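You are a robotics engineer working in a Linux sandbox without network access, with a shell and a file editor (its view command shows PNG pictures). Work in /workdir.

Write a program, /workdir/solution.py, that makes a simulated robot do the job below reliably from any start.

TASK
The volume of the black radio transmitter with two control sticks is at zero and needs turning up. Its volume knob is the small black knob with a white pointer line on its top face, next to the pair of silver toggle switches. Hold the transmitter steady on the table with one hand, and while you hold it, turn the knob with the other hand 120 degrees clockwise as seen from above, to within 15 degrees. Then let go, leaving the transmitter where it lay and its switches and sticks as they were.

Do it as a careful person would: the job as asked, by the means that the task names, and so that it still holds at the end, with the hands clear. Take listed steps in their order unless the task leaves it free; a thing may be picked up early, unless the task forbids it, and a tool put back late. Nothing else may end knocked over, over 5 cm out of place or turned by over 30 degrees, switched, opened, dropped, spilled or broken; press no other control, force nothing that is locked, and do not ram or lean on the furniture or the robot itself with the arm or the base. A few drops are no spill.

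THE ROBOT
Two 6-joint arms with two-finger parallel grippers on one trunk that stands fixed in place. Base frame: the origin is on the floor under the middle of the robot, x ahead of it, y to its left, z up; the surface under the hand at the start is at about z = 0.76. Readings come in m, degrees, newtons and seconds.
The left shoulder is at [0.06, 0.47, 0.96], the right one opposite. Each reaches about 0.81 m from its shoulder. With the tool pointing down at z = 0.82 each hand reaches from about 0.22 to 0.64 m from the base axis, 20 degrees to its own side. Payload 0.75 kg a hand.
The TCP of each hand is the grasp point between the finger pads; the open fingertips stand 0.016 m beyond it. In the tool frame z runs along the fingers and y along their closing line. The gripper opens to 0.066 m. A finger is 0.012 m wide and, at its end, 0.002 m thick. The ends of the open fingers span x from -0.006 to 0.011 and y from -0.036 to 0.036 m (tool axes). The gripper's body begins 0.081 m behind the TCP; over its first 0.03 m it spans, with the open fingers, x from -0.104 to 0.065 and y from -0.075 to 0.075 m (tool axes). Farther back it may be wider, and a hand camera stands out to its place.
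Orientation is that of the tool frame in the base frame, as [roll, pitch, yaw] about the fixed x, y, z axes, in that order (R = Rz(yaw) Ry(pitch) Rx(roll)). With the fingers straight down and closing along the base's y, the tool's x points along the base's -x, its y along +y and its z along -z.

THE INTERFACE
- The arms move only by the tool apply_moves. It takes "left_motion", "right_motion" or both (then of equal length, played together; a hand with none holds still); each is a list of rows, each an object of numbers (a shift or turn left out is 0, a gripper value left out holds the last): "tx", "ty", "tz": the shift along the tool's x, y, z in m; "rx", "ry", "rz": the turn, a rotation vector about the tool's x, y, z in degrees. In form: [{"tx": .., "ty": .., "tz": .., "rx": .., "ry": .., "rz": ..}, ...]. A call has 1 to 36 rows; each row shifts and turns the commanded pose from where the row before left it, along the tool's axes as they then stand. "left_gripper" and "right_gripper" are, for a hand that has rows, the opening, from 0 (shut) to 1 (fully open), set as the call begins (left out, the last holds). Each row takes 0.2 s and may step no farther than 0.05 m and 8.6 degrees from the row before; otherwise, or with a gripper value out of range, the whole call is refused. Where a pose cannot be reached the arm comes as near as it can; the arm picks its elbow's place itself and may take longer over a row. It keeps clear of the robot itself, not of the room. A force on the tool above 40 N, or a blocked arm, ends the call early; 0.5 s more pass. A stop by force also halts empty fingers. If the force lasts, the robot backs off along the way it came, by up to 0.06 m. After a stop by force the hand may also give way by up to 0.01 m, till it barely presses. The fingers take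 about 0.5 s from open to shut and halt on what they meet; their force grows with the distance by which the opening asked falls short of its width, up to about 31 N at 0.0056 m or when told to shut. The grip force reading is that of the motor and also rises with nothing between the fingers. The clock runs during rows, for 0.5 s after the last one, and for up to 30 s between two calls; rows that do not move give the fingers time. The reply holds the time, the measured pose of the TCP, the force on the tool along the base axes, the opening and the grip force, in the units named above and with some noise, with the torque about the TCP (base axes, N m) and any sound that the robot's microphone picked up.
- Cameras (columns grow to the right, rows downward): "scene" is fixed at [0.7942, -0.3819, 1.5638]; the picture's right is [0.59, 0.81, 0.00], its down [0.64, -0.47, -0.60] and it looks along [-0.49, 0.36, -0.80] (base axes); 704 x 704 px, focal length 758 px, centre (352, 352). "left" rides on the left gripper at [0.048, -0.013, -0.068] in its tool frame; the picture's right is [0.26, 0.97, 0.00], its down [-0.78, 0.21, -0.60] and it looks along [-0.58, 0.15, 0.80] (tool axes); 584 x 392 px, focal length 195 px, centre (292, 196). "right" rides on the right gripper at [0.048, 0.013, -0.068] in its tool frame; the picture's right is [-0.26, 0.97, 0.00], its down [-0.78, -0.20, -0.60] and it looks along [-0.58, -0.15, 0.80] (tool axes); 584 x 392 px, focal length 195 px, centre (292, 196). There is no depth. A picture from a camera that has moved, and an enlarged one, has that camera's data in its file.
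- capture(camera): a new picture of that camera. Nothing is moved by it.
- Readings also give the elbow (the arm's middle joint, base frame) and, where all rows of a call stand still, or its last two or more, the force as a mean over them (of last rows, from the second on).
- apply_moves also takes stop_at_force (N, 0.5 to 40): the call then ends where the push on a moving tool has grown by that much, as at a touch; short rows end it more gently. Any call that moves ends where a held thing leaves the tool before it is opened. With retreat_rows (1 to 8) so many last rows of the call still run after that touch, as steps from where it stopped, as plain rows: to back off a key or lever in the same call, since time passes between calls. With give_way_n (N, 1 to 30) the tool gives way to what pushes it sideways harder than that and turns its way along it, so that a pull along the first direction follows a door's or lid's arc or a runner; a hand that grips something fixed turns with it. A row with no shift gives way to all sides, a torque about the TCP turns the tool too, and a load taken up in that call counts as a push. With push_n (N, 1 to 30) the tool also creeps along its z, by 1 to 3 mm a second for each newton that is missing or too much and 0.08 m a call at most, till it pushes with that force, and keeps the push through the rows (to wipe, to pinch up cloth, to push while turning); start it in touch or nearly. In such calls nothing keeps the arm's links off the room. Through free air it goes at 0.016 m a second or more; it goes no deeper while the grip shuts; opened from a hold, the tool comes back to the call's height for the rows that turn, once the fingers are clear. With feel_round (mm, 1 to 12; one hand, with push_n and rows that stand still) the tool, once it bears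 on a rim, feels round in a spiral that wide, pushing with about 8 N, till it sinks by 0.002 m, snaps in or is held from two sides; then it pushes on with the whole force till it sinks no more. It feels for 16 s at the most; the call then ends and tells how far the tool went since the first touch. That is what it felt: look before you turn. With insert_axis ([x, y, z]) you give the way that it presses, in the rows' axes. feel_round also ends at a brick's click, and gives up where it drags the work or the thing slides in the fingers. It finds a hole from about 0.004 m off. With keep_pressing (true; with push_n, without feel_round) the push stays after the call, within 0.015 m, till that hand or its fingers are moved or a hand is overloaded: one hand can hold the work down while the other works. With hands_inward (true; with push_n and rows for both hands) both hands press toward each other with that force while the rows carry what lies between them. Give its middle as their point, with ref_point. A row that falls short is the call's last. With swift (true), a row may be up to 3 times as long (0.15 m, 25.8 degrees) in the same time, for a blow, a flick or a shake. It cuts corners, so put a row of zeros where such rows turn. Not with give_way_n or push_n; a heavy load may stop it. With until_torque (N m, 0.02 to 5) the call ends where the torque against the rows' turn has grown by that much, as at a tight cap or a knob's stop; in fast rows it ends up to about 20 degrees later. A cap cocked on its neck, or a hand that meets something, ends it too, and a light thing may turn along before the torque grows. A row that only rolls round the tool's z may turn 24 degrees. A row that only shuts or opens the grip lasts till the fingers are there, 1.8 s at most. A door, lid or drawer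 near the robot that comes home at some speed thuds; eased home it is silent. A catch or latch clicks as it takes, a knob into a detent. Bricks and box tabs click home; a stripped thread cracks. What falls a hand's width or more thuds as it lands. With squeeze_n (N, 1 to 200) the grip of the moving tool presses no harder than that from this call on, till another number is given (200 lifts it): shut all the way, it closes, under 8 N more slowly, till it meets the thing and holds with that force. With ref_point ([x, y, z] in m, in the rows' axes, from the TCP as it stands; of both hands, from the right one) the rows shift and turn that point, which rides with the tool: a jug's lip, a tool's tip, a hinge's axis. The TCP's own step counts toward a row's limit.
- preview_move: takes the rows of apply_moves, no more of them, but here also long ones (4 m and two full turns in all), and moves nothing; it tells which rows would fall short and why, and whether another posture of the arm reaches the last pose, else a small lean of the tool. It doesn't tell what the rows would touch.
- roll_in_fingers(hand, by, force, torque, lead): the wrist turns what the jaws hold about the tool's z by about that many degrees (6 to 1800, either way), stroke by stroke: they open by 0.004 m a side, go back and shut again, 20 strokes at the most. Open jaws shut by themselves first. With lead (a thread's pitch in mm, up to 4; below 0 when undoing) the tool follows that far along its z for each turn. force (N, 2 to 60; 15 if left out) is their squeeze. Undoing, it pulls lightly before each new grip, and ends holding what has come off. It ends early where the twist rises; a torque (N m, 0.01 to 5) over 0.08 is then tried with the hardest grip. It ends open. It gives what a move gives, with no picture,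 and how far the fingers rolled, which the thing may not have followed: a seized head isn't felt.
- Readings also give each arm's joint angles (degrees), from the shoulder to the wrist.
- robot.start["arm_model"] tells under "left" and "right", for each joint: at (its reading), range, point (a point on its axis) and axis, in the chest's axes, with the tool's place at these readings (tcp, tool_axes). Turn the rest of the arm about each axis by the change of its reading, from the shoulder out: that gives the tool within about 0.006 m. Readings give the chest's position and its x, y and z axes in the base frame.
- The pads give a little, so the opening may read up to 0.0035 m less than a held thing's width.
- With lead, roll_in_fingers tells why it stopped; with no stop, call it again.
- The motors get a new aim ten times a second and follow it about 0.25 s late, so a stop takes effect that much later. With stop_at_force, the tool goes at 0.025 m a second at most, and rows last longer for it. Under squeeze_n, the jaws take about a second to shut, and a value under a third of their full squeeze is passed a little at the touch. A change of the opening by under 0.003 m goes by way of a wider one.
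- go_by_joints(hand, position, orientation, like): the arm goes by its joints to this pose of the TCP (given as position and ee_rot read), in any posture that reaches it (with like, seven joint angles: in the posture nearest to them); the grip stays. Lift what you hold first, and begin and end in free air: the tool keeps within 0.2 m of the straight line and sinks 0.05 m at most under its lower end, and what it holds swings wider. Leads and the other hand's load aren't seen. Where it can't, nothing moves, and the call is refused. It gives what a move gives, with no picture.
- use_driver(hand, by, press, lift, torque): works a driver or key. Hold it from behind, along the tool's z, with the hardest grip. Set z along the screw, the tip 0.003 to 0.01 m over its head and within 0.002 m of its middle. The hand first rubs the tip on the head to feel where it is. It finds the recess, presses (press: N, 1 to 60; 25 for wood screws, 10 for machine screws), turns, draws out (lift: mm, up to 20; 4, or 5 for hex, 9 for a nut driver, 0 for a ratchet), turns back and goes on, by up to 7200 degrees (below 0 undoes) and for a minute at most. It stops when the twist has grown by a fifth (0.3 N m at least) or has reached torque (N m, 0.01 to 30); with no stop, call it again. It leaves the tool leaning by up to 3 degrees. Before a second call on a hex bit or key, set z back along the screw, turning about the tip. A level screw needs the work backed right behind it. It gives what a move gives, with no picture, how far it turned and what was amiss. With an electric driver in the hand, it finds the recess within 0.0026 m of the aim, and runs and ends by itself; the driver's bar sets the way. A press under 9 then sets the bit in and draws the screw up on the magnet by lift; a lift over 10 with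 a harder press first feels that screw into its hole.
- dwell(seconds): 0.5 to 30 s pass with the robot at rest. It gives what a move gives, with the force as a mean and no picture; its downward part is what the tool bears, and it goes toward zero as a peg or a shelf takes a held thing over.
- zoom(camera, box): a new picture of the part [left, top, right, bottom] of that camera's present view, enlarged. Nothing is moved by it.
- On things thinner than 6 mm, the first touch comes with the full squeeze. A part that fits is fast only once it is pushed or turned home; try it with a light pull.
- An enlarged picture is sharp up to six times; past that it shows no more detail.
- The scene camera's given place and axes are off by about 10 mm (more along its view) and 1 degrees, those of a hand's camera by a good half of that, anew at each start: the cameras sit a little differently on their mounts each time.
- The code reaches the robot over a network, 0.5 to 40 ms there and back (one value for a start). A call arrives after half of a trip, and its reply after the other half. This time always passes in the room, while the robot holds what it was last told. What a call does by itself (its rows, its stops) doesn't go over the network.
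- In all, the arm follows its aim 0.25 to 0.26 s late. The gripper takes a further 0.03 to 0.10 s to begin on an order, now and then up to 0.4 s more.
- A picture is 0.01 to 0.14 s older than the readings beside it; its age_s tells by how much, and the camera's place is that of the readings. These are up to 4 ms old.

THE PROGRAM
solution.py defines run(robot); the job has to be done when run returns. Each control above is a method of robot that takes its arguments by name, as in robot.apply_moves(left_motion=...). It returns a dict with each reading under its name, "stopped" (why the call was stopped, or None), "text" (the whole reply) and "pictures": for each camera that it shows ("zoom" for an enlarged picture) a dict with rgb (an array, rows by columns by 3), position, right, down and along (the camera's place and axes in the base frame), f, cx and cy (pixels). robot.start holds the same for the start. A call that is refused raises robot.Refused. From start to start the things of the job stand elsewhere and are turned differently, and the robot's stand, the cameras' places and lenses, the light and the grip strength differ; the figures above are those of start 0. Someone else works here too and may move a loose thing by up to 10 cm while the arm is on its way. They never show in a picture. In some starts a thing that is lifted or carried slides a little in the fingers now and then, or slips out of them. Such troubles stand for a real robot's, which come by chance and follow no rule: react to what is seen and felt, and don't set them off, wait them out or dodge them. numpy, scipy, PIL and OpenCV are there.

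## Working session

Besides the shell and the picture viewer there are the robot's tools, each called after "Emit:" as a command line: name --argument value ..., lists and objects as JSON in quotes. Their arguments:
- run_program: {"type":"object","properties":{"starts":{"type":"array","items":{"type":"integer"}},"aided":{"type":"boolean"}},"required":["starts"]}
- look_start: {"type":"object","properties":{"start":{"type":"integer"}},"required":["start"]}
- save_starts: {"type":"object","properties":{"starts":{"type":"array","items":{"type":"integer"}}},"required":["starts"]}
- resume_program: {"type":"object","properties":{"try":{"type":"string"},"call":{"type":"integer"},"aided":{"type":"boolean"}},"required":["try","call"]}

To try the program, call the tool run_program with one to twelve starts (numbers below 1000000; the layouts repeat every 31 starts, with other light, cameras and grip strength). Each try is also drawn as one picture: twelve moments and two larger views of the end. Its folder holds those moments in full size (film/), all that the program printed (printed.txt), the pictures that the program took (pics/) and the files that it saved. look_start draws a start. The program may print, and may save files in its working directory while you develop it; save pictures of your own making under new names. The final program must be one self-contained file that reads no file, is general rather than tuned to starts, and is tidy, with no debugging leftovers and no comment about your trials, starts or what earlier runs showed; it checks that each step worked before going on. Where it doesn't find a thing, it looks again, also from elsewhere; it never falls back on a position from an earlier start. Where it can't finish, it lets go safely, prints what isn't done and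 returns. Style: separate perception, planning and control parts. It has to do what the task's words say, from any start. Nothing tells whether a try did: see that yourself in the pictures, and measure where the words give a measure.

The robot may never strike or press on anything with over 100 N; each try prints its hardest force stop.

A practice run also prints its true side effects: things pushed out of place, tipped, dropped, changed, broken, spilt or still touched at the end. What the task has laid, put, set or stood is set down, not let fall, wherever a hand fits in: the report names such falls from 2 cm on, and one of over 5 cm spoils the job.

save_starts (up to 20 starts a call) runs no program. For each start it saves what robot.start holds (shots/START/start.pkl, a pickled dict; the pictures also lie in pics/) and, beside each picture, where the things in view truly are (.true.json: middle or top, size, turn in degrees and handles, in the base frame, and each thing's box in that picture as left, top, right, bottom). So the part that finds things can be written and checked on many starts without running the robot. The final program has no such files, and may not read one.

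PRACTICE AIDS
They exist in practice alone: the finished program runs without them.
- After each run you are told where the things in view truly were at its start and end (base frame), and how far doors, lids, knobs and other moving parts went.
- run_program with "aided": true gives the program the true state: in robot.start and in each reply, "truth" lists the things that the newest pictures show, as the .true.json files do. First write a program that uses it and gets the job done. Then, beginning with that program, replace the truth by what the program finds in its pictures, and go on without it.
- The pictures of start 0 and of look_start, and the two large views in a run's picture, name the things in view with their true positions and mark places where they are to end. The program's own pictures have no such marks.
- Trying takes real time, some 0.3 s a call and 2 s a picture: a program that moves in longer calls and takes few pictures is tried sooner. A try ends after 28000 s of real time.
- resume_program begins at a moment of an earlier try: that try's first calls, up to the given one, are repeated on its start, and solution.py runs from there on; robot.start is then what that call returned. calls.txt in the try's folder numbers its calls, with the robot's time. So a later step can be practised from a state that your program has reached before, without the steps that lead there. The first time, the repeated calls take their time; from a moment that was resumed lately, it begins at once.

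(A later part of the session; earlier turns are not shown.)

Emit:
run_program --starts '[8025,8056,8029,8060,8044,8024,8030,8038,8019,8046]'

```text
start 8025: the program ran to its end; ended at 122 s after 74 calls; force stops 0; side effects: none; picture: runs/046_start8025/film.png
truly, at the start (base frame, m): radio transmitter middle [0.586, -0.028, 0.786], turned 92.0 degrees; transmitter volume knob middle [0.511, -0.075, 0.815], turned to 0.0 degrees (shut 0.0, open 240.0); transmitter arm switch middle [0.504, -0.09, 0.82], turned to -22.0 degrees (shut -22.0, open 22.0); transmitter mode switch middle [0.521, -0.096, 0.82], turned to -22.0 degrees (shut -22.0, open 22.0); throttle stick middle [0.572, -0.087, 0.828], turned to -25.0 degrees (shut -25.0, open 25.0); transmitter backlight switch middle [0.514, 0.028, 0.82], turned to -22.0 degrees (shut -22.0, open 22.0); yaw gimbal middle [0.563, -0.087, 0.811], turned to 0.0 degrees (shut 0.0, open 25.0); pitch stick middle [0.559, 0.031, 0.83], turned to 0.0 degrees (shut 0.0, open 25.0); roll gimbal middle [0.559, 0.031, 0.811], turned to -0.0 degrees (shut 0.0, open 25.0); transmitter calibrate button middle [0.611, -0.05, 0.816], slid to -0.0 (shut 0.0, open 0.001); transmitter beeper button middle [0.61, -0.036, 0.816], slid to -0.0 (shut 0.0, open 0.001); transmitter bind button middle [0.609, -0.022, 0.816], slid to -0.0 (shut 0.0, open 0.001); transmitter power button middle [0.609, -0.008, 0.816], slid to -0.0 (shut 0.0, open 0.001)
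truly, at the end (base frame, m): radio transmitter middle [0.586, -0.03, 0.786], turned 93.0 degrees; transmitter volume knob middle [0.511, -0.078, 0.815], turned to 121.2 degrees (shut 0.0, open 240.0); front right motor middle [0.737, 0.277, 0.97], turned to -0.0 degrees (shut 0.0, open 360.0); transmitter mode switch middle [0.52, -0.098, 0.82], turned to -22.0 degrees (shut -22.0, open 22.0); transmitter arm switch middle [0.504, -0.093, 0.82], turned to -22.0 degrees (shut -22.0, open 22.0); throttle stick middle [0.572, -0.089, 0.828], turned to -25.0 degrees (shut -25.0, open 25.0); pitch stick middle [0.557, 0.029, 0.83], turned to -0.0 degrees (shut 0.0, open 25.0); yaw gimbal middle [0.563, -0.09, 0.811], turned to -0.0 degrees (shut 0.0, open 25.0); transmitter backlight switch middle [0.513, 0.025, 0.82], turned to -22.0 degrees (shut -22.0, open 22.0); roll gimbal middle [0.557, 0.029, 0.811], turned to -0.0 degrees (shut 0.0, open 25.0); transmitter calibrate button middle [0.61, -0.052, 0.816], slid to -0.0 (shut 0.0, open 0.001); transmitter beeper button middle [0.609, -0.038, 0.816], slid to -0.0 (shut 0.0, open 0.001); transmitter power button middle [0.608, -0.01, 0.816], slid to -0.0 (shut 0.0, open 0.001); transmitter bind button middle [0.609, -0.024, 0.816], slid to -0.0 (shut 0.0, open 0.001); camera power button middle [0.731, 0.473, 0.906], slid to -0.0 (shut 0.0, open 0.001); second goggles side strap middle [0.648, 0.461, 0.777]
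truly, parts that move: transmitter volume knob turns from 0 (shut) to 240 (open) degrees: 0 at the start, 0 to 121.2 on the way, 121.2 at the end; transmitter arm switch turns from -22 (shut) to 22 (open) degrees: -22 at the start, -22 to -22 on the way, -22 at the end; transmitter mode switch turns from -22 (shut) to 22 (open) degrees: -22 at the start, -22 to -22 on the way, -22 at the end; throttle stick turns from -25 (shut) to 25 (open) degrees: -25 at the start, -25 to -25 on the way, -25 at the end; transmitter backlight switch turns from -22 (shut) to 22 (open) degrees: -22 at the start, -22 to -22 on the way, -22 at the end; yaw gimbal turns from 0 (shut) to 25 (open) degrees: 0 at the start, 0 to 0 on the way, -0 at the end; pitch stick turns from 0 (shut) to 25 (open) degrees: 0 at the start, 0 to 0 on the way, -0 at the end; roll gimbal turns from 0 (shut) to 25 (open) degrees: -0 at the start, -0 to -0 on the way, -0 at the end
Done: the knob is turned 120 degrees clockwise and the hands are clear.

start 8056: the program ran to its end; ended at 124 s after 82 calls; force stops 0; side effects: none; picture: runs/046_start8056/film.png
truly, at the start (base frame, m): radio transmitter middle [0.586, -0.028, 0.786], turned 92.0 degrees; transmitter volume knob middle [0.511, -0.075, 0.815], turned to 0.0 degrees (shut 0.0, open 240.0); transmitter arm switch middle [0.504, -0.09, 0.82], turned to -22.0 degrees (shut -22.0, open 22.0); transmitter mode switch middle [0.521, -0.096, 0.82], turned to -22.0 degrees (shut -22.0, open 22.0); transmitter backlight switch middle [0.514, 0.028, 0.82], turned to -22.0 degrees (shut -22.0, open 22.0); throttle stick middle [0.572, -0.087, 0.828], turned to -25.0 degrees (shut -25.0, open 25.0); yaw gimbal middle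 [0.563, -0.087, 0.811], turned to 0.0 degrees (shut 0.0, open 25.0); pitch stick middle [0.559, 0.031, 0.83], turned to 0.0 degrees (shut 0.0, open 25.0); roll gimbal middle [0.559, 0.031, 0.811], turned to -0.0 degrees (shut 0.0, open 25.0); transmitter calibrate button middle [0.611, -0.05, 0.816], slid to -0.0 (shut 0.0, open 0.001); transmitter beeper button middle [0.61, -0.036, 0.816], slid to -0.0 (shut 0.0, open 0.001); transmitter bind button middle [0.609, -0.022, 0.816], slid to -0.0 (shut 0.0, open 0.001); transmitter power button middle [0.609, -0.008, 0.816], slid to -0.0 (shut 0.0, open 0.001)
truly, at the end (base frame, m): radio transmitter middle [0.584, -0.027, 0.786], turned 95.0 degrees; transmitter volume knob middle [0.512, -0.078, 0.815], turned to 120.1 degrees (shut 0.0, open 240.0); front right motor middle [0.737, 0.277, 0.97], turned to -0.0 degrees (shut 0.0, open 360.0); pitch stick middle [0.554, 0.03, 0.83], turned to -0.0 degrees (shut 0.0, open 25.0); transmitter backlight switch middle [0.509, 0.025, 0.82], turned to -22.0 degrees (shut -22.0, open 22.0); roll gimbal middle [0.554, 0.03, 0.811], turned to -0.0 degrees (shut 0.0, open 25.0); transmitter mode switch middle [0.522, -0.098, 0.82], turned to -22.0 degrees (shut -22.0, open 22.0); transmitter arm switch middle [0.505, -0.093, 0.82], turned to -22.0 degrees (shut -22.0, open 22.0); throttle stick middle [0.573, -0.087, 0.828], turned to -25.0 degrees (shut -25.0, open 25.0); transmitter power button middle [0.606, -0.006, 0.816], slid to -0.0 (shut 0.0, open 0.001); yaw gimbal middle [0.564, -0.088, 0.811], turned to -0.0 degrees (shut 0.0, open 25.0); transmitter bind button middle [0.607, -0.02, 0.816], slid to -0.0 (shut 0.0, open 0.001); transmitter beeper button middle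 [0.608, -0.034, 0.816], slid to -0.0 (shut 0.0, open 0.001); transmitter calibrate button middle [0.61, -0.048, 0.816], slid to -0.0 (shut 0.0, open 0.001); blue battery plug middle [0.538, -0.534, 0.764], turned -6.0 degrees; camera power button middle [0.731, 0.473, 0.906], slid to -0.0 (shut 0.0, open 0.001)
truly, parts that move: transmitter volume knob turns from 0 (shut) to 240 (open) degrees: 0 at the start, 0 to 123.8 on the way, 120.1 at the end; transmitter arm switch turns from -22 (shut) to 22 (open) degrees: -22 at the start, -22 to -22 on the way, -22 at the end; transmitter mode switch turns from -22 (shut) to 22 (open) degrees: -22 at the start, -22 to -22 on the way, -22 at the end; transmitter backlight switch turns from -22 (shut) to 22 (open) degrees: -22 at the start, -22 to -22 on the way, -22 at the end; throttle stick turns from -25 (shut) to 25 (open) degrees: -25 at the start, -25 to -25 on the way, -25 at the end; yaw gimbal turns from 0 (shut) to 25 (open) degrees: 0 at the start, 0 to 0 on the way, -0 at the end; pitch stick turns from 0 (shut) to 25 (open) degrees: 0 at the start, 0 to 0 on the way, -0 at the end; roll gimbal turns from 0 (shut) to 25 (open) degrees: -0 at the start, -0 to -0 on the way, -0 at the end
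Done: the knob is turned 121 degrees clockwise and the hands are clear.

start 8029: the program ran to its end; ended at 121 s after 75 calls; force stops 0; side effects: none; picture: runs/046_start8029/film.png
truly, at the start (base frame, m): radio transmitter middle [0.554, -0.038, 0.786], turned 70.0 degrees; transmitter volume knob middle [0.467, -0.052, 0.815], turned to 0.0 degrees (shut 0.0, open 240.0); transmitter backlight switch middle [0.509, 0.041, 0.82], turned to -22.0 degrees (shut -22.0, open 22.0); transmitter arm switch middle [0.455, -0.063, 0.82], turned to -22.0 degrees (shut -22.0, open 22.0); transmitter mode switch middle [0.468, -0.075, 0.82], turned to -22.0 degrees (shut -22.0, open 22.0); throttle stick middle [0.519, -0.087, 0.828], turned to -25.0 degrees (shut -25.0, open 25.0); pitch stick middle [0.551, 0.028, 0.83], turned to 0.0 degrees (shut 0.0, open 25.0); yaw gimbal middle [0.511, -0.084, 0.811], turned to 0.0 degrees (shut 0.0, open 25.0); roll gimbal middle [0.551, 0.028, 0.811], turned to -0.0 degrees (shut 0.0, open 25.0); transmitter calibrate button middle [0.569, -0.067, 0.816], slid to -0.0 (shut 0.0, open 0.001); transmitter beeper button middle [0.573, -0.054, 0.816], slid to -0.0 (shut 0.0, open 0.001); transmitter power button middle [0.583, -0.028, 0.816], slid to -0.0 (shut 0.0, open 0.001); transmitter bind button middle [0.578, -0.041, 0.816], slid to -0.0 (shut 0.0, open 0.001)
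truly, at the end (base frame, m): radio transmitter middle [0.553, -0.037, 0.786], turned 70.0 degrees; transmitter volume knob middle [0.466, -0.053, 0.815], turned to 120.7 degrees (shut 0.0, open 240.0); front right motor middle [0.737, 0.277, 0.97], turned to -0.0 degrees (shut 0.0, open 360.0); transmitter backlight switch middle [0.506, 0.041, 0.82], turned to -22.0 degrees (shut -22.0, open 22.0); pitch stick middle [0.549, 0.028, 0.83], turned to -0.0 degrees (shut 0.0, open 25.0); throttle stick middle [0.518, -0.087, 0.828], turned to -25.0 degrees (shut -25.0, open 25.0); roll gimbal middle [0.549, 0.028, 0.811], turned to 0.0 degrees (shut 0.0, open 25.0); yaw gimbal middle [0.51, -0.084, 0.811], turned to 0.0 degrees (shut 0.0, open 25.0); transmitter mode switch middle [0.467, -0.075, 0.82], turned to -22.0 degrees (shut -22.0, open 22.0); transmitter arm switch middle [0.454, -0.064, 0.82], turned to -22.0 degrees (shut -22.0, open 22.0); transmitter calibrate button middle [0.567, -0.066, 0.816], slid to -0.0 (shut 0.0, open 0.001); transmitter beeper button middle [0.572, -0.053, 0.816], slid to -0.0 (shut 0.0, open 0.001); transmitter power button middle [0.581, -0.027, 0.816], slid to -0.0 (shut 0.0, open 0.001); transmitter bind button middle [0.577, -0.04, 0.816], slid to -0.0 (shut 0.0, open 0.001); blue battery plug middle [0.538, -0.534, 0.764], turned -6.0 degrees; second goggles side strap middle [0.647, 0.461, 0.777]
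truly, parts that move: transmitter volume knob turns from 0 (shut) to 240 (open) degrees: 0 at the start, 0 to 120.7 on the way, 120.7 at the end; transmitter backlight switch turns from -22 (shut) to 22 (open) degrees: -22 at the start, -22 to -22 on the way, -22 at the end; transmitter arm switch turns from -22 (shut) to 22 (open) degrees: -22 at the start, -22 to -22 on the way, -22 at the end; transmitter mode switch turns from -22 (shut) to 22 (open) degrees: -22 at the start, -22 to -22 on the way, -22 at the end; throttle stick turns from -25 (shut) to 25 (open) degrees: -25 at the start, -25 to -25 on the way, -25 at the end; pitch stick turns from 0 (shut) to 25 (open) degrees: 0 at the start, 0 to 0 on the way, -0 at the end; yaw gimbal turns from 0 (shut) to 25 (open) degrees: 0 at the start, 0 to 0 on the way, 0 at the end; roll gimbal turns from 0 (shut) to 25 (open) degrees: -0 at the start, -0 to -0 on the way, 0 at the end
Done: the knob is turned 120 degrees clockwise and the hands are clear.

start 8060: the program ran to its end; ended at 126 s after 77 calls; force stops 0; side effects: none; picture: runs/046_start8060/film.png
truly, at the start (base frame, m): radio transmitter middle [0.554, -0.038, 0.786], turned 70.0 degrees; transmitter volume knob middle [0.467, -0.052, 0.815], turned to 0.0 degrees (shut 0.0, open 240.0); transmitter arm switch middle [0.455, -0.063, 0.82], turned to -22.0 degrees (shut -22.0, open 22.0); transmitter mode switch middle [0.468, -0.075, 0.82], turned to -22.0 degrees (shut -22.0, open 22.0); transmitter backlight switch middle [0.509, 0.041, 0.82], turned to -22.0 degrees (shut -22.0, open 22.0); throttle stick middle [0.519, -0.087, 0.828], turned to -25.0 degrees (shut -25.0, open 25.0); pitch stick middle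 [0.551, 0.028, 0.83], turned to 0.0 degrees (shut 0.0, open 25.0); yaw gimbal middle [0.511, -0.084, 0.811], turned to 0.0 degrees (shut 0.0, open 25.0); roll gimbal middle [0.551, 0.028, 0.811], turned to -0.0 degrees (shut 0.0, open 25.0); transmitter calibrate button middle [0.569, -0.067, 0.816], slid to -0.0 (shut 0.0, open 0.001); transmitter power button middle [0.583, -0.028, 0.816], slid to -0.0 (shut 0.0, open 0.001); transmitter bind button middle [0.578, -0.041, 0.816], slid to -0.0 (shut 0.0, open 0.001); transmitter beeper button middle [0.573, -0.054, 0.816], slid to -0.0 (shut 0.0, open 0.001); front right motor middle [0.737, 0.277, 0.97], turned to -0.0 degrees (shut 0.0, open 360.0)
truly, at the end (base frame, m): radio transmitter middle [0.553, -0.037, 0.786], turned 71.0 degrees; transmitter volume knob middle [0.466, -0.054, 0.815], turned to 120.4 degrees (shut 0.0, open 240.0); front right motor middle [0.737, 0.277, 0.97], turned to -0.0 degrees (shut 0.0, open 360.0); throttle stick middle [0.519, -0.087, 0.828], turned to -25.0 degrees (shut -25.0, open 25.0); transmitter backlight switch middle [0.506, 0.041, 0.82], turned to -22.0 degrees (shut -22.0, open 22.0); pitch stick middle [0.549, 0.028, 0.83], turned to -0.0 degrees (shut 0.0, open 25.0); yaw gimbal middle [0.511, -0.084, 0.811], turned to -0.0 degrees (shut 0.0, open 25.0); transmitter mode switch middle [0.468, -0.077, 0.82], turned to -22.0 degrees (shut -22.0, open 22.0); roll gimbal middle [0.549, 0.028, 0.811], turned to -0.0 degrees (shut 0.0, open 25.0); transmitter arm switch middle [0.455, -0.065, 0.82], turned to -22.0 degrees (shut -22.0, open 22.0); transmitter calibrate button middle [0.568, -0.066, 0.816], slid to -0.0 (shut 0.0, open 0.001); transmitter beeper button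 middle [0.573, -0.053, 0.816], slid to -0.0 (shut 0.0, open 0.001); transmitter bind button middle [0.577, -0.04, 0.816], slid to -0.0 (shut 0.0, open 0.001); transmitter power button middle [0.582, -0.027, 0.816], slid to -0.0 (shut 0.0, open 0.001); blue battery plug middle [0.538, -0.534, 0.764], turned -6.0 degrees; second goggles side strap middle [0.647, 0.461, 0.777]
truly, parts that move: transmitter volume knob turns from 0 (shut) to 240 (open) degrees: 0 at the start, 0 to 120.4 on the way, 120.4 at the end; transmitter arm switch turns from -22 (shut) to 22 (open) degrees: -22 at the start, -22 to -22 on the way, -22 at the end; transmitter mode switch turns from -22 (shut) to 22 (open) degrees: -22 at the start, -22 to -22 on the way, -22 at the end; transmitter backlight switch turns from -22 (shut) to 22 (open) degrees: -22 at the start, -22 to -22 on the way, -22 at the end; throttle stick turns from -25 (shut) to 25 (open) degrees: -25 at the start, -25 to -25 on the way, -25 at the end; pitch stick turns from 0 (shut) to 25 (open) degrees: 0 at the start, 0 to 0 on the way, -0 at the end; yaw gimbal turns from 0 (shut) to 25 (open) degrees: 0 at the start, 0 to 0 on the way, -0 at the end; roll gimbal turns from 0 (shut) to 25 (open) degrees: -0 at the start, -0 to -0 on the way, -0 at the end
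Done: the knob is turned 122 degrees clockwise and the hands are clear.

start 8044: the program ran to its end; ended at 118 s after 75 calls; force stops 0; side effects: none; picture: runs/046_start8044/film.png
truly, at the start (base frame, m): radio transmitter middle [0.438, 0.207, 0.786], turned 73.0 degrees; transmitter volume knob middle [0.351, 0.188, 0.815], turned to 0.0 degrees (shut 0.0, open 240.0); pitch stick middle [0.431, 0.272, 0.83], turned to 0.0 degrees (shut 0.0, open 25.0); roll gimbal middle [0.431, 0.272, 0.811], turned to -0.0 degrees (shut 0.0, open 25.0); transmitter power button middle [0.466, 0.219, 0.816], slid to -0.0 (shut 0.0, open 0.001); transmitter bind button middle [0.461, 0.205, 0.816], slid to -0.0 (shut 0.0, open 0.001); transmitter beeper button middle [0.457, 0.192, 0.816], slid to -0.0 (shut 0.0, open 0.001); transmitter arm switch middle [0.34, 0.176, 0.82], turned to -22.0 degrees (shut -22.0, open 22.0); transmitter calibrate button middle [0.453, 0.179, 0.816], slid to -0.0 (shut 0.0, open 0.001); throttle stick middle [0.405, 0.156, 0.828], turned to -25.0 degrees (shut -25.0, open 25.0); transmitter mode switch middle [0.353, 0.165, 0.82], turned to -22.0 degrees (shut -22.0, open 22.0); yaw gimbal middle [0.396, 0.159, 0.811], turned to 0.0 degrees (shut 0.0, open 25.0)
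truly, at the end (base frame, m): radio transmitter middle [0.438, 0.208, 0.786], turned 73.0 degrees; transmitter volume knob middle [0.352, 0.188, 0.815], turned to 120.5 degrees (shut 0.0, open 240.0); transmitter backlight switch middle [0.388, 0.284, 0.82], turned to -22.0 degrees (shut -22.0, open 22.0); pitch stick middle [0.431, 0.273, 0.83], turned to -0.0 degrees (shut 0.0, open 25.0); throttle stick middle [0.406, 0.157, 0.828], turned to -25.0 degrees (shut -25.0, open 25.0); roll gimbal middle [0.431, 0.273, 0.811], turned to -0.0 degrees (shut 0.0, open 25.0); yaw gimbal middle [0.397, 0.159, 0.811], turned to -0.0 degrees (shut 0.0, open 25.0); transmitter mode switch middle [0.354, 0.165, 0.82], turned to -22.0 degrees (shut -22.0, open 22.0); transmitter arm switch middle [0.34, 0.176, 0.82], turned to -22.0 degrees (shut -22.0, open 22.0); transmitter calibrate button middle [0.454, 0.18, 0.816], slid to -0.0 (shut 0.0, open 0.001); transmitter beeper button middle [0.458, 0.193, 0.816], slid to -0.0 (shut 0.0, open 0.001); transmitter power button middle [0.466, 0.219, 0.816], slid to -0.0 (shut 0.0, open 0.001); transmitter bind button middle [0.462, 0.206, 0.816], slid to -0.0 (shut 0.0, open 0.001); monitor power button middle [0.414, 0.73, 0.785], slid to -0.0 (shut 0.0, open 0.001); blue battery plug middle [0.687, 0.073, 0.764], turned 39.0 degrees; field monitor middle [0.461, 0.806, 0.822], turned -77.0 degrees
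truly, parts that move: transmitter volume knob turns from 0 (shut) to 240 (open) degrees: 0 at the start, 0 to 120.5 on the way, 120.5 at the end; pitch stick turns from 0 (shut) to 25 (open) degrees: 0 at the start, 0 to 0 on the way, -0 at the end; roll gimbal turns from 0 (shut) to 25 (open) degrees: -0 at the start, -0 to -0 on the way, -0 at the end; transmitter power button slides from 0 (shut) to 1 (open) mm: -0 at the start, -0 to -0 on the way, -0 at the end; transmitter bind button slides from 0 (shut) to 1 (open) mm: -0 at the start, -0 to -0 on the way, -0 at the end; transmitter beeper button slides from 0 (shut) to 1 (open) mm: -0 at the start, -0 to -0 on the way, -0 at the end; transmitter arm switch turns from -22 (shut) to 22 (open) degrees: -22 at the start, -22 to -22 on the way, -22 at the end; transmitter calibrate button slides from 0 (shut) to 1 (open) mm: -0 at the start, -0 to -0 on the way, -0 at the end
Done: the knob is turned 119 degrees clockwise and the hands are clear.

start 8024: the program ran to its end; ended at 119 s after 73 calls; force stops 0; side effects: none; picture: runs/046_start8024/film.png
truly, at the start (base frame, m): radio transmitter middle [0.467, 0.215, 0.786], turned 69.0 degrees; transmitter volume knob middle [0.38, 0.202, 0.815], turned to 0.0 degrees (shut 0.0, open 240.0); blue battery plug middle [0.538, -0.434, 0.764], turned -6.0 degrees; blue battery plus lead middle [0.535, -0.539, 0.764]; blue battery minus lead middle [0.538, -0.533, 0.764]; blue flight battery middle [0.575, -0.49, 0.777], turned -96.0 degrees; pitch stick middle [0.466, 0.28, 0.83], turned to 0.0 degrees (shut 0.0, open 25.0); roll gimbal middle [0.466, 0.28, 0.811], turned to -0.0 degrees (shut 0.0, open 25.0); green battery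 plug middle [0.635, -0.452, 0.764], turned 2.0 degrees; transmitter power button middle [0.496, 0.224, 0.816], slid to -0.0 (shut 0.0, open 0.001); green battery plus lead middle [0.648, -0.556, 0.764]; green battery minus lead middle [0.65, -0.55, 0.764]; throttle stick middle [0.431, 0.166, 0.828], turned to -25.0 degrees (shut -25.0, open 25.0); transmitter bind button middle [0.491, 0.211, 0.816], slid to -0.0 (shut 0.0, open 0.001); green flight battery middle [0.68, -0.502, 0.777], turned -88.0 degrees; transmitter beeper button middle [0.486, 0.198, 0.816], slid to -0.0 (shut 0.0, open 0.001)
truly, at the end (base frame, m): radio transmitter middle [0.468, 0.216, 0.786], turned 69.0 degrees; transmitter volume knob middle [0.381, 0.202, 0.815], turned to 119.9 degrees (shut 0.0, open 240.0); pitch stick middle [0.466, 0.281, 0.83], turned to -0.0 degrees (shut 0.0, open 25.0); transmitter backlight switch middle [0.423, 0.295, 0.82], turned to -22.0 degrees (shut -22.0, open 22.0); roll gimbal middle [0.466, 0.281, 0.811], turned to -0.0 degrees (shut 0.0, open 25.0); throttle stick middle [0.432, 0.167, 0.828], turned to -25.0 degrees (shut -25.0, open 25.0); transmitter power button middle [0.497, 0.225, 0.816], slid to -0.0 (shut 0.0, open 0.001); transmitter arm switch middle [0.369, 0.191, 0.82], turned to -22.0 degrees (shut -22.0, open 22.0); transmitter bind button middle [0.492, 0.212, 0.816], slid to -0.0 (shut 0.0, open 0.001); transmitter mode switch middle [0.381, 0.179, 0.82], turned to -22.0 degrees (shut -22.0, open 22.0); transmitter beeper button middle [0.487, 0.199, 0.816], slid to -0.0 (shut 0.0, open 0.001); transmitter calibrate button middle [0.482, 0.186, 0.816], slid to -0.0 (shut 0.0, open 0.001); yaw gimbal middle [0.424, 0.17, 0.811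], turned to -0.0 degrees (shut 0.0, open 25.0); front right motor middle [0.737, 0.377, 0.97], turned to -0.0 degrees (shut 0.0, open 360.0); blue battery plug middle [0.538, -0.434, 0.764], turned -6.0 degrees; blue flight battery middle [0.575, -0.49, 0.777], turned -96.0 degrees
truly, parts that move: transmitter volume knob turns from 0 (shut) to 240 (open) degrees: 0 at the start, 0 to 119.9 on the way, 119.9 at the end; pitch stick turns from 0 (shut) to 25 (open) degrees: 0 at the start, 0 to 0 on the way, -0 at the end; roll gimbal turns from 0 (shut) to 25 (open) degrees: -0 at the start, -0 to -0 on the way, -0 at the end; transmitter power button slides from 0 (shut) to 1 (open) mm: -0 at the start, -0 to -0 on the way, -0 at the end; throttle stick turns from -25 (shut) to 25 (open) degrees: -25 at the start, -25 to -25 on the way, -25 at the end; transmitter bind button slides from 0 (shut) to 1 (open) mm: -0 at the start, -0 to -0 on the way, -0 at the end; transmitter beeper button slides from 0 (shut) to 1 (open) mm: -0 at the start, -0 to -0 on the way, -0 at the end; transmitter calibrate button slides from 0 (shut) to 1 (open) mm: -0 at the start, -0 to -0 on the way, -0 at the end
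Done: the knob is turned 121 degrees clockwise and the hands are clear.

start 8030: the program ran to its end; ended at 130 s after 74 calls; force stops 0; side effects: none; picture: runs/046_start8030/film.png
truly, at the start (base frame, m): radio transmitter middle [0.336, 0.206, 0.786], turned -164.0 degrees; transmitter volume knob middle [0.4, 0.144, 0.815], turned to 0.0 degrees (shut 0.0, open 240.0); transmitter backlight switch middle [0.3, 0.122, 0.82], turned to -22.0 degrees (shut -22.0, open 22.0); transmitter bind button middle [0.325, 0.227, 0.816], slid to -0.0 (shut 0.0, open 0.001); transmitter beeper button middle [0.338, 0.23, 0.816], slid to -0.0 (shut 0.0, open 0.001); pitch stick middle [0.285, 0.165, 0.83], turned to 0.0 degrees (shut 0.0, open 25.0); transmitter power button middle [0.311, 0.223, 0.816], slid to -0.0 (shut 0.0, open 0.001); transmitter calibrate button middle [0.351, 0.234, 0.816], slid to -0.0 (shut 0.0, open 0.001); throttle stick middle [0.397, 0.206, 0.828], turned to -25.0 degrees (shut -25.0, open 25.0); roll gimbal middle [0.285, 0.165, 0.811], turned to -0.0 degrees (shut 0.0, open 25.0); transmitter arm switch middle [0.416, 0.141, 0.82], turned to -22.0 degrees (shut -22.0, open 22.0); yaw gimbal middle [0.399, 0.197, 0.811], turned to 0.0 degrees (shut 0.0, open 25.0); transmitter mode switch middle [0.417, 0.158, 0.82], turned to -22.0 degrees (shut -22.0, open 22.0)
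truly, at the end (base frame, m): radio transmitter middle [0.339, 0.208, 0.786], turned -165.0 degrees; transmitter volume knob middle [0.401, 0.145, 0.815], turned to 120.7 degrees (shut 0.0, open 240.0); transmitter backlight switch middle [0.3, 0.125, 0.82], turned to -22.0 degrees (shut -22.0, open 22.0); pitch stick middle [0.287, 0.168, 0.83], turned to 0.0 degrees (shut 0.0, open 25.0); transmitter arm switch middle [0.417, 0.141, 0.82], turned to -22.0 degrees (shut -22.0, open 22.0); transmitter calibrate button middle [0.354, 0.236, 0.816], slid to -0.0 (shut 0.0, open 0.001); transmitter beeper button middle [0.341, 0.233, 0.816], slid to -0.0 (shut 0.0, open 0.001); roll gimbal middle [0.287, 0.168, 0.811], turned to -0.0 degrees (shut 0.0, open 25.0); transmitter bind button middle [0.328, 0.229, 0.816], slid to -0.0 (shut 0.0, open 0.001); transmitter power button middle [0.314, 0.225, 0.816], slid to -0.0 (shut 0.0, open 0.001); transmitter mode switch middle [0.419, 0.158, 0.82], turned to -22.0 degrees (shut -22.0, open 22.0); throttle stick middle [0.399, 0.207, 0.828], turned to -25.0 degrees (shut -25.0, open 25.0); yaw gimbal middle [0.402, 0.198, 0.811], turned to 0.0 degrees (shut 0.0, open 25.0); monitor up button middle [0.405, 0.768, 0.785], slid to -0.0 (shut 0.0, open 0.001)
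truly, parts that move: transmitter volume knob turns from 0 (shut) to 240 (open) degrees: 0 at the start, 0 to 120.7 on the way, 120.7 at the end; transmitter backlight switch turns from -22 (shut) to 22 (open) degrees: -22 at the start, -22 to -22 on the way, -22 at the end; transmitter bind button slides from 0 (shut) to 1 (open) mm: -0 at the start, -0 to -0 on the way, -0 at the end; transmitter beeper button slides from 0 (shut) to 1 (open) mm: -0 at the start, -0 to -0 on the way, -0 at the end; pitch stick turns from 0 (shut) to 25 (open) degrees: 0 at the start, 0 to 0 on the way, 0 at the end; transmitter power button slides from 0 (shut) to 1 (open) mm: -0 at the start, -0 to -0 on the way, -0 at the end; transmitter calibrate button slides from 0 (shut) to 1 (open) mm: -0 at the start, -0 to -0 on the way, -0 at the end; throttle stick turns from -25 (shut) to 25 (open) degrees: -25 at the start, -25 to -25 on the way, -25 at the end
Done: the knob is turned 120 degrees clockwise and the hands are clear.

start 8038: the program ran to its end; ended at 127 s after 72 calls; force stops 0; side effects: none; picture: runs/046_start8038/film.png
truly, at the start (base frame, m): radio transmitter middle [0.451, 0.179, 0.786], turned 148.0 degrees; transmitter volume knob middle [0.448, 0.091, 0.815], turned to 0.0 degrees (shut 0.0, open 240.0); transmitter power button middle [0.448, 0.209, 0.816], slid to -0.0 (shut 0.0, open 0.001); transmitter bind button middle [0.459, 0.202, 0.816], slid to -0.0 (shut 0.0, open 0.001); pitch stick middle [0.387, 0.19, 0.83], turned to 0.0 degrees (shut 0.0, open 25.0); transmitter beeper button middle [0.471, 0.195, 0.816], slid to -0.0 (shut 0.0, open 0.001); transmitter arm switch middle [0.456, 0.077, 0.82], turned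 to -22.0 degrees (shut -22.0, open 22.0); transmitter calibrate button middle [0.483, 0.187, 0.816], slid to -0.0 (shut 0.0, open 0.001); transmitter backlight switch middle [0.365, 0.151, 0.82], turned to -22.0 degrees (shut -22.0, open 22.0); roll gimbal middle [0.387, 0.19, 0.811], turned to -0.0 degrees (shut 0.0, open 25.0); transmitter mode switch middle [0.47, 0.087, 0.82], turned to -22.0 degrees (shut -22.0, open 22.0); throttle stick middle [0.492, 0.135, 0.828], turned to -25.0 degrees (shut -25.0, open 25.0); yaw gimbal middle [0.487, 0.127, 0.811], turned to 0.0 degrees (shut 0.0, open 25.0)
truly, at the end (base frame, m): radio transmitter middle [0.453, 0.18, 0.786], turned 147.0 degrees; transmitter volume knob middle [0.448, 0.092, 0.815], turned to 118.2 degrees (shut 0.0, open 240.0); transmitter arm switch middle [0.456, 0.078, 0.82], turned to -22.0 degrees (shut -22.0, open 22.0); transmitter mode switch middle [0.47, 0.088, 0.82], turned to -22.0 degrees (shut -22.0, open 22.0); throttle stick middle [0.493, 0.135, 0.828], turned to -25.0 degrees (shut -25.0, open 25.0); transmitter backlight switch middle [0.365, 0.153, 0.82], turned to -22.0 degrees (shut -22.0, open 22.0); yaw gimbal middle [0.488, 0.127, 0.811], turned to 0.0 degrees (shut 0.0, open 25.0); pitch stick middle [0.388, 0.192, 0.83], turned to 0.0 degrees (shut 0.0, open 25.0); transmitter power button middle [0.449, 0.21, 0.816], slid to -0.0 (shut 0.0, open 0.001); transmitter bind button middle [0.461, 0.203, 0.816], slid to -0.0 (shut 0.0, open 0.001); roll gimbal middle [0.388, 0.192, 0.811], turned to 0.0 degrees (shut 0.0, open 25.0); transmitter beeper button middle [0.472, 0.195, 0.816], slid to -0.0 (shut 0.0, open 0.001); transmitter calibrate button middle [0.484, 0.188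, 0.816], slid to -0.0 (shut 0.0, open 0.001)
truly, parts that move: transmitter volume knob turns from 0 (shut) to 240 (open) degrees: 0 at the start, 0 to 118.2 on the way, 118.2 at the end; transmitter power button slides from 0 (shut) to 1 (open) mm: -0 at the start, -0 to -0 on the way, -0 at the end; transmitter bind button slides from 0 (shut) to 1 (open) mm: -0 at the start, -0 to -0 on the way, -0 at the end; pitch stick turns from 0 (shut) to 25 (open) degrees: 0 at the start, 0 to 0 on the way, 0 at the end; transmitter beeper button slides from 0 (shut) to 1 (open) mm: -0 at the start, -0 to -0 on the way, -0 at the end; transmitter arm switch turns from -22 (shut) to 22 (open) degrees: -22 at the start, -22 to -22 on the way, -22 at the end; transmitter calibrate button slides from 0 (shut) to 1 (open) mm: -0 at the start, -0 to -0 on the way, -0 at the end; transmitter backlight switch turns from -22 (shut) to 22 (open) degrees: -22 at the start, -22 to -22 on the way, -22 at the end
Done: the knob is turned 119 degrees clockwise and the hands are clear.

start 8019: the program ran to its end; ended at 124 s after 79 calls; force stops 0; side effects: none; picture: runs/046_start8019/film.png
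truly, at the start (base frame, m): radio transmitter middle [0.541, 0.024, 0.786], turned 70.0 degrees; transmitter volume knob middle [0.453, 0.009, 0.815], turned to 0.0 degrees (shut 0.0, open 240.0); transmitter backlight switch middle [0.494, 0.103, 0.82], turned to -22.0 degrees (shut -22.0, open 22.0); transmitter arm switch middle [0.441, -0.002, 0.82], turned to -22.0 degrees (shut -22.0, open 22.0); transmitter mode switch middle [0.454, -0.013, 0.82], turned to -22.0 degrees (shut -22.0, open 22.0); pitch stick middle [0.537, 0.09, 0.83], turned to 0.0 degrees (shut 0.0, open 25.0); roll gimbal middle [0.537, 0.09, 0.811], turned to -0.0 degrees (shut 0.0, open 25.0); throttle stick middle [0.505, -0.025, 0.828], turned to -25.0 degrees (shut -25.0, open 25.0); yaw gimbal middle [0.497, -0.022, 0.811], turned to 0.0 degrees (shut 0.0, open 25.0); transmitter power button middle [0.569, 0.034, 0.816], slid to -0.0 (shut 0.0, open 0.001); transmitter bind button middle [0.564, 0.021, 0.816], slid to -0.0 (shut 0.0, open 0.001); transmitter beeper button middle [0.56, 0.008, 0.816], slid to -0.0 (shut 0.0, open 0.001); transmitter calibrate button middle [0.555, -0.005, 0.816], slid to -0.0 (shut 0.0, open 0.001)
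truly, at the end (base frame, m): radio transmitter middle [0.54, 0.025, 0.786], turned 70.0 degrees; transmitter volume knob middle [0.453, 0.01, 0.815], turned to 119.3 degrees (shut 0.0, open 240.0); transmitter backlight switch middle [0.494, 0.104, 0.82], turned to -22.0 degrees (shut -22.0, open 22.0); pitch stick middle [0.537, 0.09, 0.83], turned to 0.0 degrees (shut 0.0, open 25.0); roll gimbal middle [0.537, 0.09, 0.811], turned to -0.0 degrees (shut 0.0, open 25.0); throttle stick middle [0.505, -0.024, 0.828], turned to -25.0 degrees (shut -25.0, open 25.0); yaw gimbal middle [0.496, -0.021, 0.811], turned to -0.0 degrees (shut 0.0, open 25.0); transmitter mode switch middle [0.454, -0.012, 0.82], turned to -22.0 degrees (shut -22.0, open 22.0); transmitter power button middle [0.568, 0.035, 0.816], slid to -0.0 (shut 0.0, open 0.001); transmitter bind button middle [0.564, 0.022, 0.816], slid to -0.0 (shut 0.0, open 0.001); transmitter arm switch middle [0.441, -0.001, 0.82], turned to -22.0 degrees (shut -22.0, open 22.0); transmitter calibrate button middle [0.554, -0.004, 0.816], slid to -0.0 (shut 0.0, open 0.001); transmitter beeper button middle [0.559, 0.009, 0.816], slid to -0.0 (shut 0.0, open 0.001); blue battery plug middle [0.738, -0.334, 0.764], turned -6.0 degrees; blue flight battery middle [0.775, -0.39, 0.777], turned -96.0 degrees; blue battery minus lead middle [0.738, -0.433, 0.764]
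truly, parts that move: transmitter volume knob turns from 0 (shut) to 240 (open) degrees: 0 at the start, 0 to 119.3 on the way, 119.3 at the end; transmitter backlight switch turns from -22 (shut) to 22 (open) degrees: -22 at the start, -22 to -22 on the way, -22 at the end; transmitter arm switch turns from -22 (shut) to 22 (open) degrees: -22 at the start, -22 to -22 on the way, -22 at the end; transmitter mode switch turns from -22 (shut) to 22 (open) degrees: -22 at the start, -22 to -22 on the way, -22 at the end; pitch stick turns from 0 (shut) to 25 (open) degrees: 0 at the start, 0 to 0 on the way, 0 at the end; roll gimbal turns from 0 (shut) to 25 (open) degrees: -0 at the start, -0 to -0 on the way, -0 at the end; throttle stick turns from -25 (shut) to 25 (open) degrees: -25 at the start, -25 to -25 on the way, -25 at the end; yaw gimbal turns from 0 (shut) to 25 (open) degrees: 0 at the start, 0 to 0 on the way, -0 at the end
Done: the knob is turned 121 degrees clockwise and the hands are clear.

start 8046: the program ran to its end; ended at 127 s after 77 calls; force stops 0; side effects: none; picture: runs/046_start8046/film.png
truly, at the start (base frame, m): radio transmitter middle [0.453, -0.098, 0.786], turned 37.0 degrees; transmitter volume knob middle [0.372, -0.062, 0.815], turned to 0.0 degrees (shut 0.0, open 240.0); transmitter arm switch middle [0.356, -0.065, 0.82], turned to -22.0 degrees (shut -22.0, open 22.0); transmitter mode switch middle [0.361, -0.082, 0.82], turned to -22.0 degrees (shut -22.0, open 22.0); transmitter backlight switch middle [0.458, -0.007, 0.82], turned to -22.0 degrees (shut -22.0, open 22.0); throttle stick middle [0.397, -0.12, 0.828], turned to -25.0 degrees (shut -25.0, open 25.0); yaw gimbal middle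 [0.391, -0.112, 0.811], turned to 0.0 degrees (shut 0.0, open 25.0); pitch stick middle [0.487, -0.042, 0.83], turned to 0.0 degrees (shut 0.0, open 25.0); roll gimbal middle [0.487, -0.042, 0.811], turned to -0.0 degrees (shut 0.0, open 25.0); transmitter calibrate button middle [0.449, -0.13, 0.816], slid to -0.0 (shut 0.0, open 0.001); transmitter beeper button middle [0.46, -0.122, 0.816], slid to -0.0 (shut 0.0, open 0.001); transmitter bind button middle [0.471, -0.114, 0.816], slid to -0.0 (shut 0.0, open 0.001); transmitter power button middle [0.483, -0.105, 0.816], slid to -0.0 (shut 0.0, open 0.001)
truly, at the end (base frame, m): radio transmitter middle [0.453, -0.097, 0.786], turned 37.0 degrees; transmitter volume knob middle [0.371, -0.062, 0.815], turned to 120.8 degrees (shut 0.0, open 240.0); transmitter backlight switch middle [0.457, -0.006, 0.82], turned to -22.0 degrees (shut -22.0, open 22.0); pitch stick middle [0.485, -0.04, 0.83], turned to -0.0 degrees (shut 0.0, open 25.0); transmitter arm switch middle [0.355, -0.065, 0.82], turned to -22.0 degrees (shut -22.0, open 22.0); throttle stick middle [0.397, -0.119, 0.828], turned to -25.0 degrees (shut -25.0, open 25.0); roll gimbal middle [0.485, -0.04, 0.811], turned to -0.0 degrees (shut 0.0, open 25.0); transmitter calibrate button middle [0.449, -0.129, 0.816], slid to -0.0 (shut 0.0, open 0.001); transmitter mode switch middle [0.36, -0.082, 0.82], turned to -22.0 degrees (shut -22.0, open 22.0); transmitter beeper button middle [0.46, -0.121, 0.816], slid to -0.0 (shut 0.0, open 0.001); yaw gimbal middle [0.391, -0.112, 0.811], turned to -0.0 degrees (shut 0.0, open 25.0); blue battery plug middle [0.538, -0.434, 0.764], turned -6.0 degrees; transmitter bind button middle [0.471, -0.112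, 0.816], slid to -0.0 (shut 0.0, open 0.001); transmitter power button middle [0.482, -0.104, 0.816], slid to -0.0 (shut 0.0, open 0.001); blue flight battery middle [0.575, -0.49, 0.777], turned -96.0 degrees; blue battery minus lead middle [0.538, -0.533, 0.764]
truly, parts that move: transmitter volume knob turns from 0 (shut) to 240 (open) degrees: 0 at the start, 0 to 120.8 on the way, 120.8 at the end; transmitter arm switch turns from -22 (shut) to 22 (open) degrees: -22 at the start, -22 to -22 on the way, -22 at the end; transmitter mode switch turns from -22 (shut) to 22 (open) degrees: -22 at the start, -22 to -22 on the way, -22 at the end; transmitter backlight switch turns from -22 (shut) to 22 (open) degrees: -22 at the start, -22 to -22 on the way, -22 at the end; throttle stick turns from -25 (shut) to 25 (open) degrees: -25 at the start, -25 to -25 on the way, -25 at the end; yaw gimbal turns from 0 (shut) to 25 (open) degrees: 0 at the start, 0 to 0 on the way, -0 at the end; pitch stick turns from 0 (shut) to 25 (open) degrees: 0 at the start, 0 to 0 on the way, -0 at the end; roll gimbal turns from 0 (shut) to 25 (open) degrees: -0 at the start, -0 to -0 on the way, -0 at the end
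Done: the knob is turned 122 degrees clockwise and the hands are clear.
```

```bash
cd /workdir && cmp solution.py runs/046_start8046/solution.py && echo "solution.py is the file last run" && cp solution.py final_v2.py && grep -c "DBG\|truth\|log.txt" solution.py; grep -n "^import\|^from" solution.py
```

```text
solution.py is the file last run
0
7:from the toggle switches; the knob's white line is read after every stroke.
11:from collections import namedtuple
12:from contextlib import suppress
13:from copy import copy
14:from functools import lru_cache
15:from itertools import product
17:import cv2
18:import numpy as np
19:from scipy import ndimage
20:from scipy.spatial.distance import cdist
21:from scipy.spatial.transform import Rotation
```

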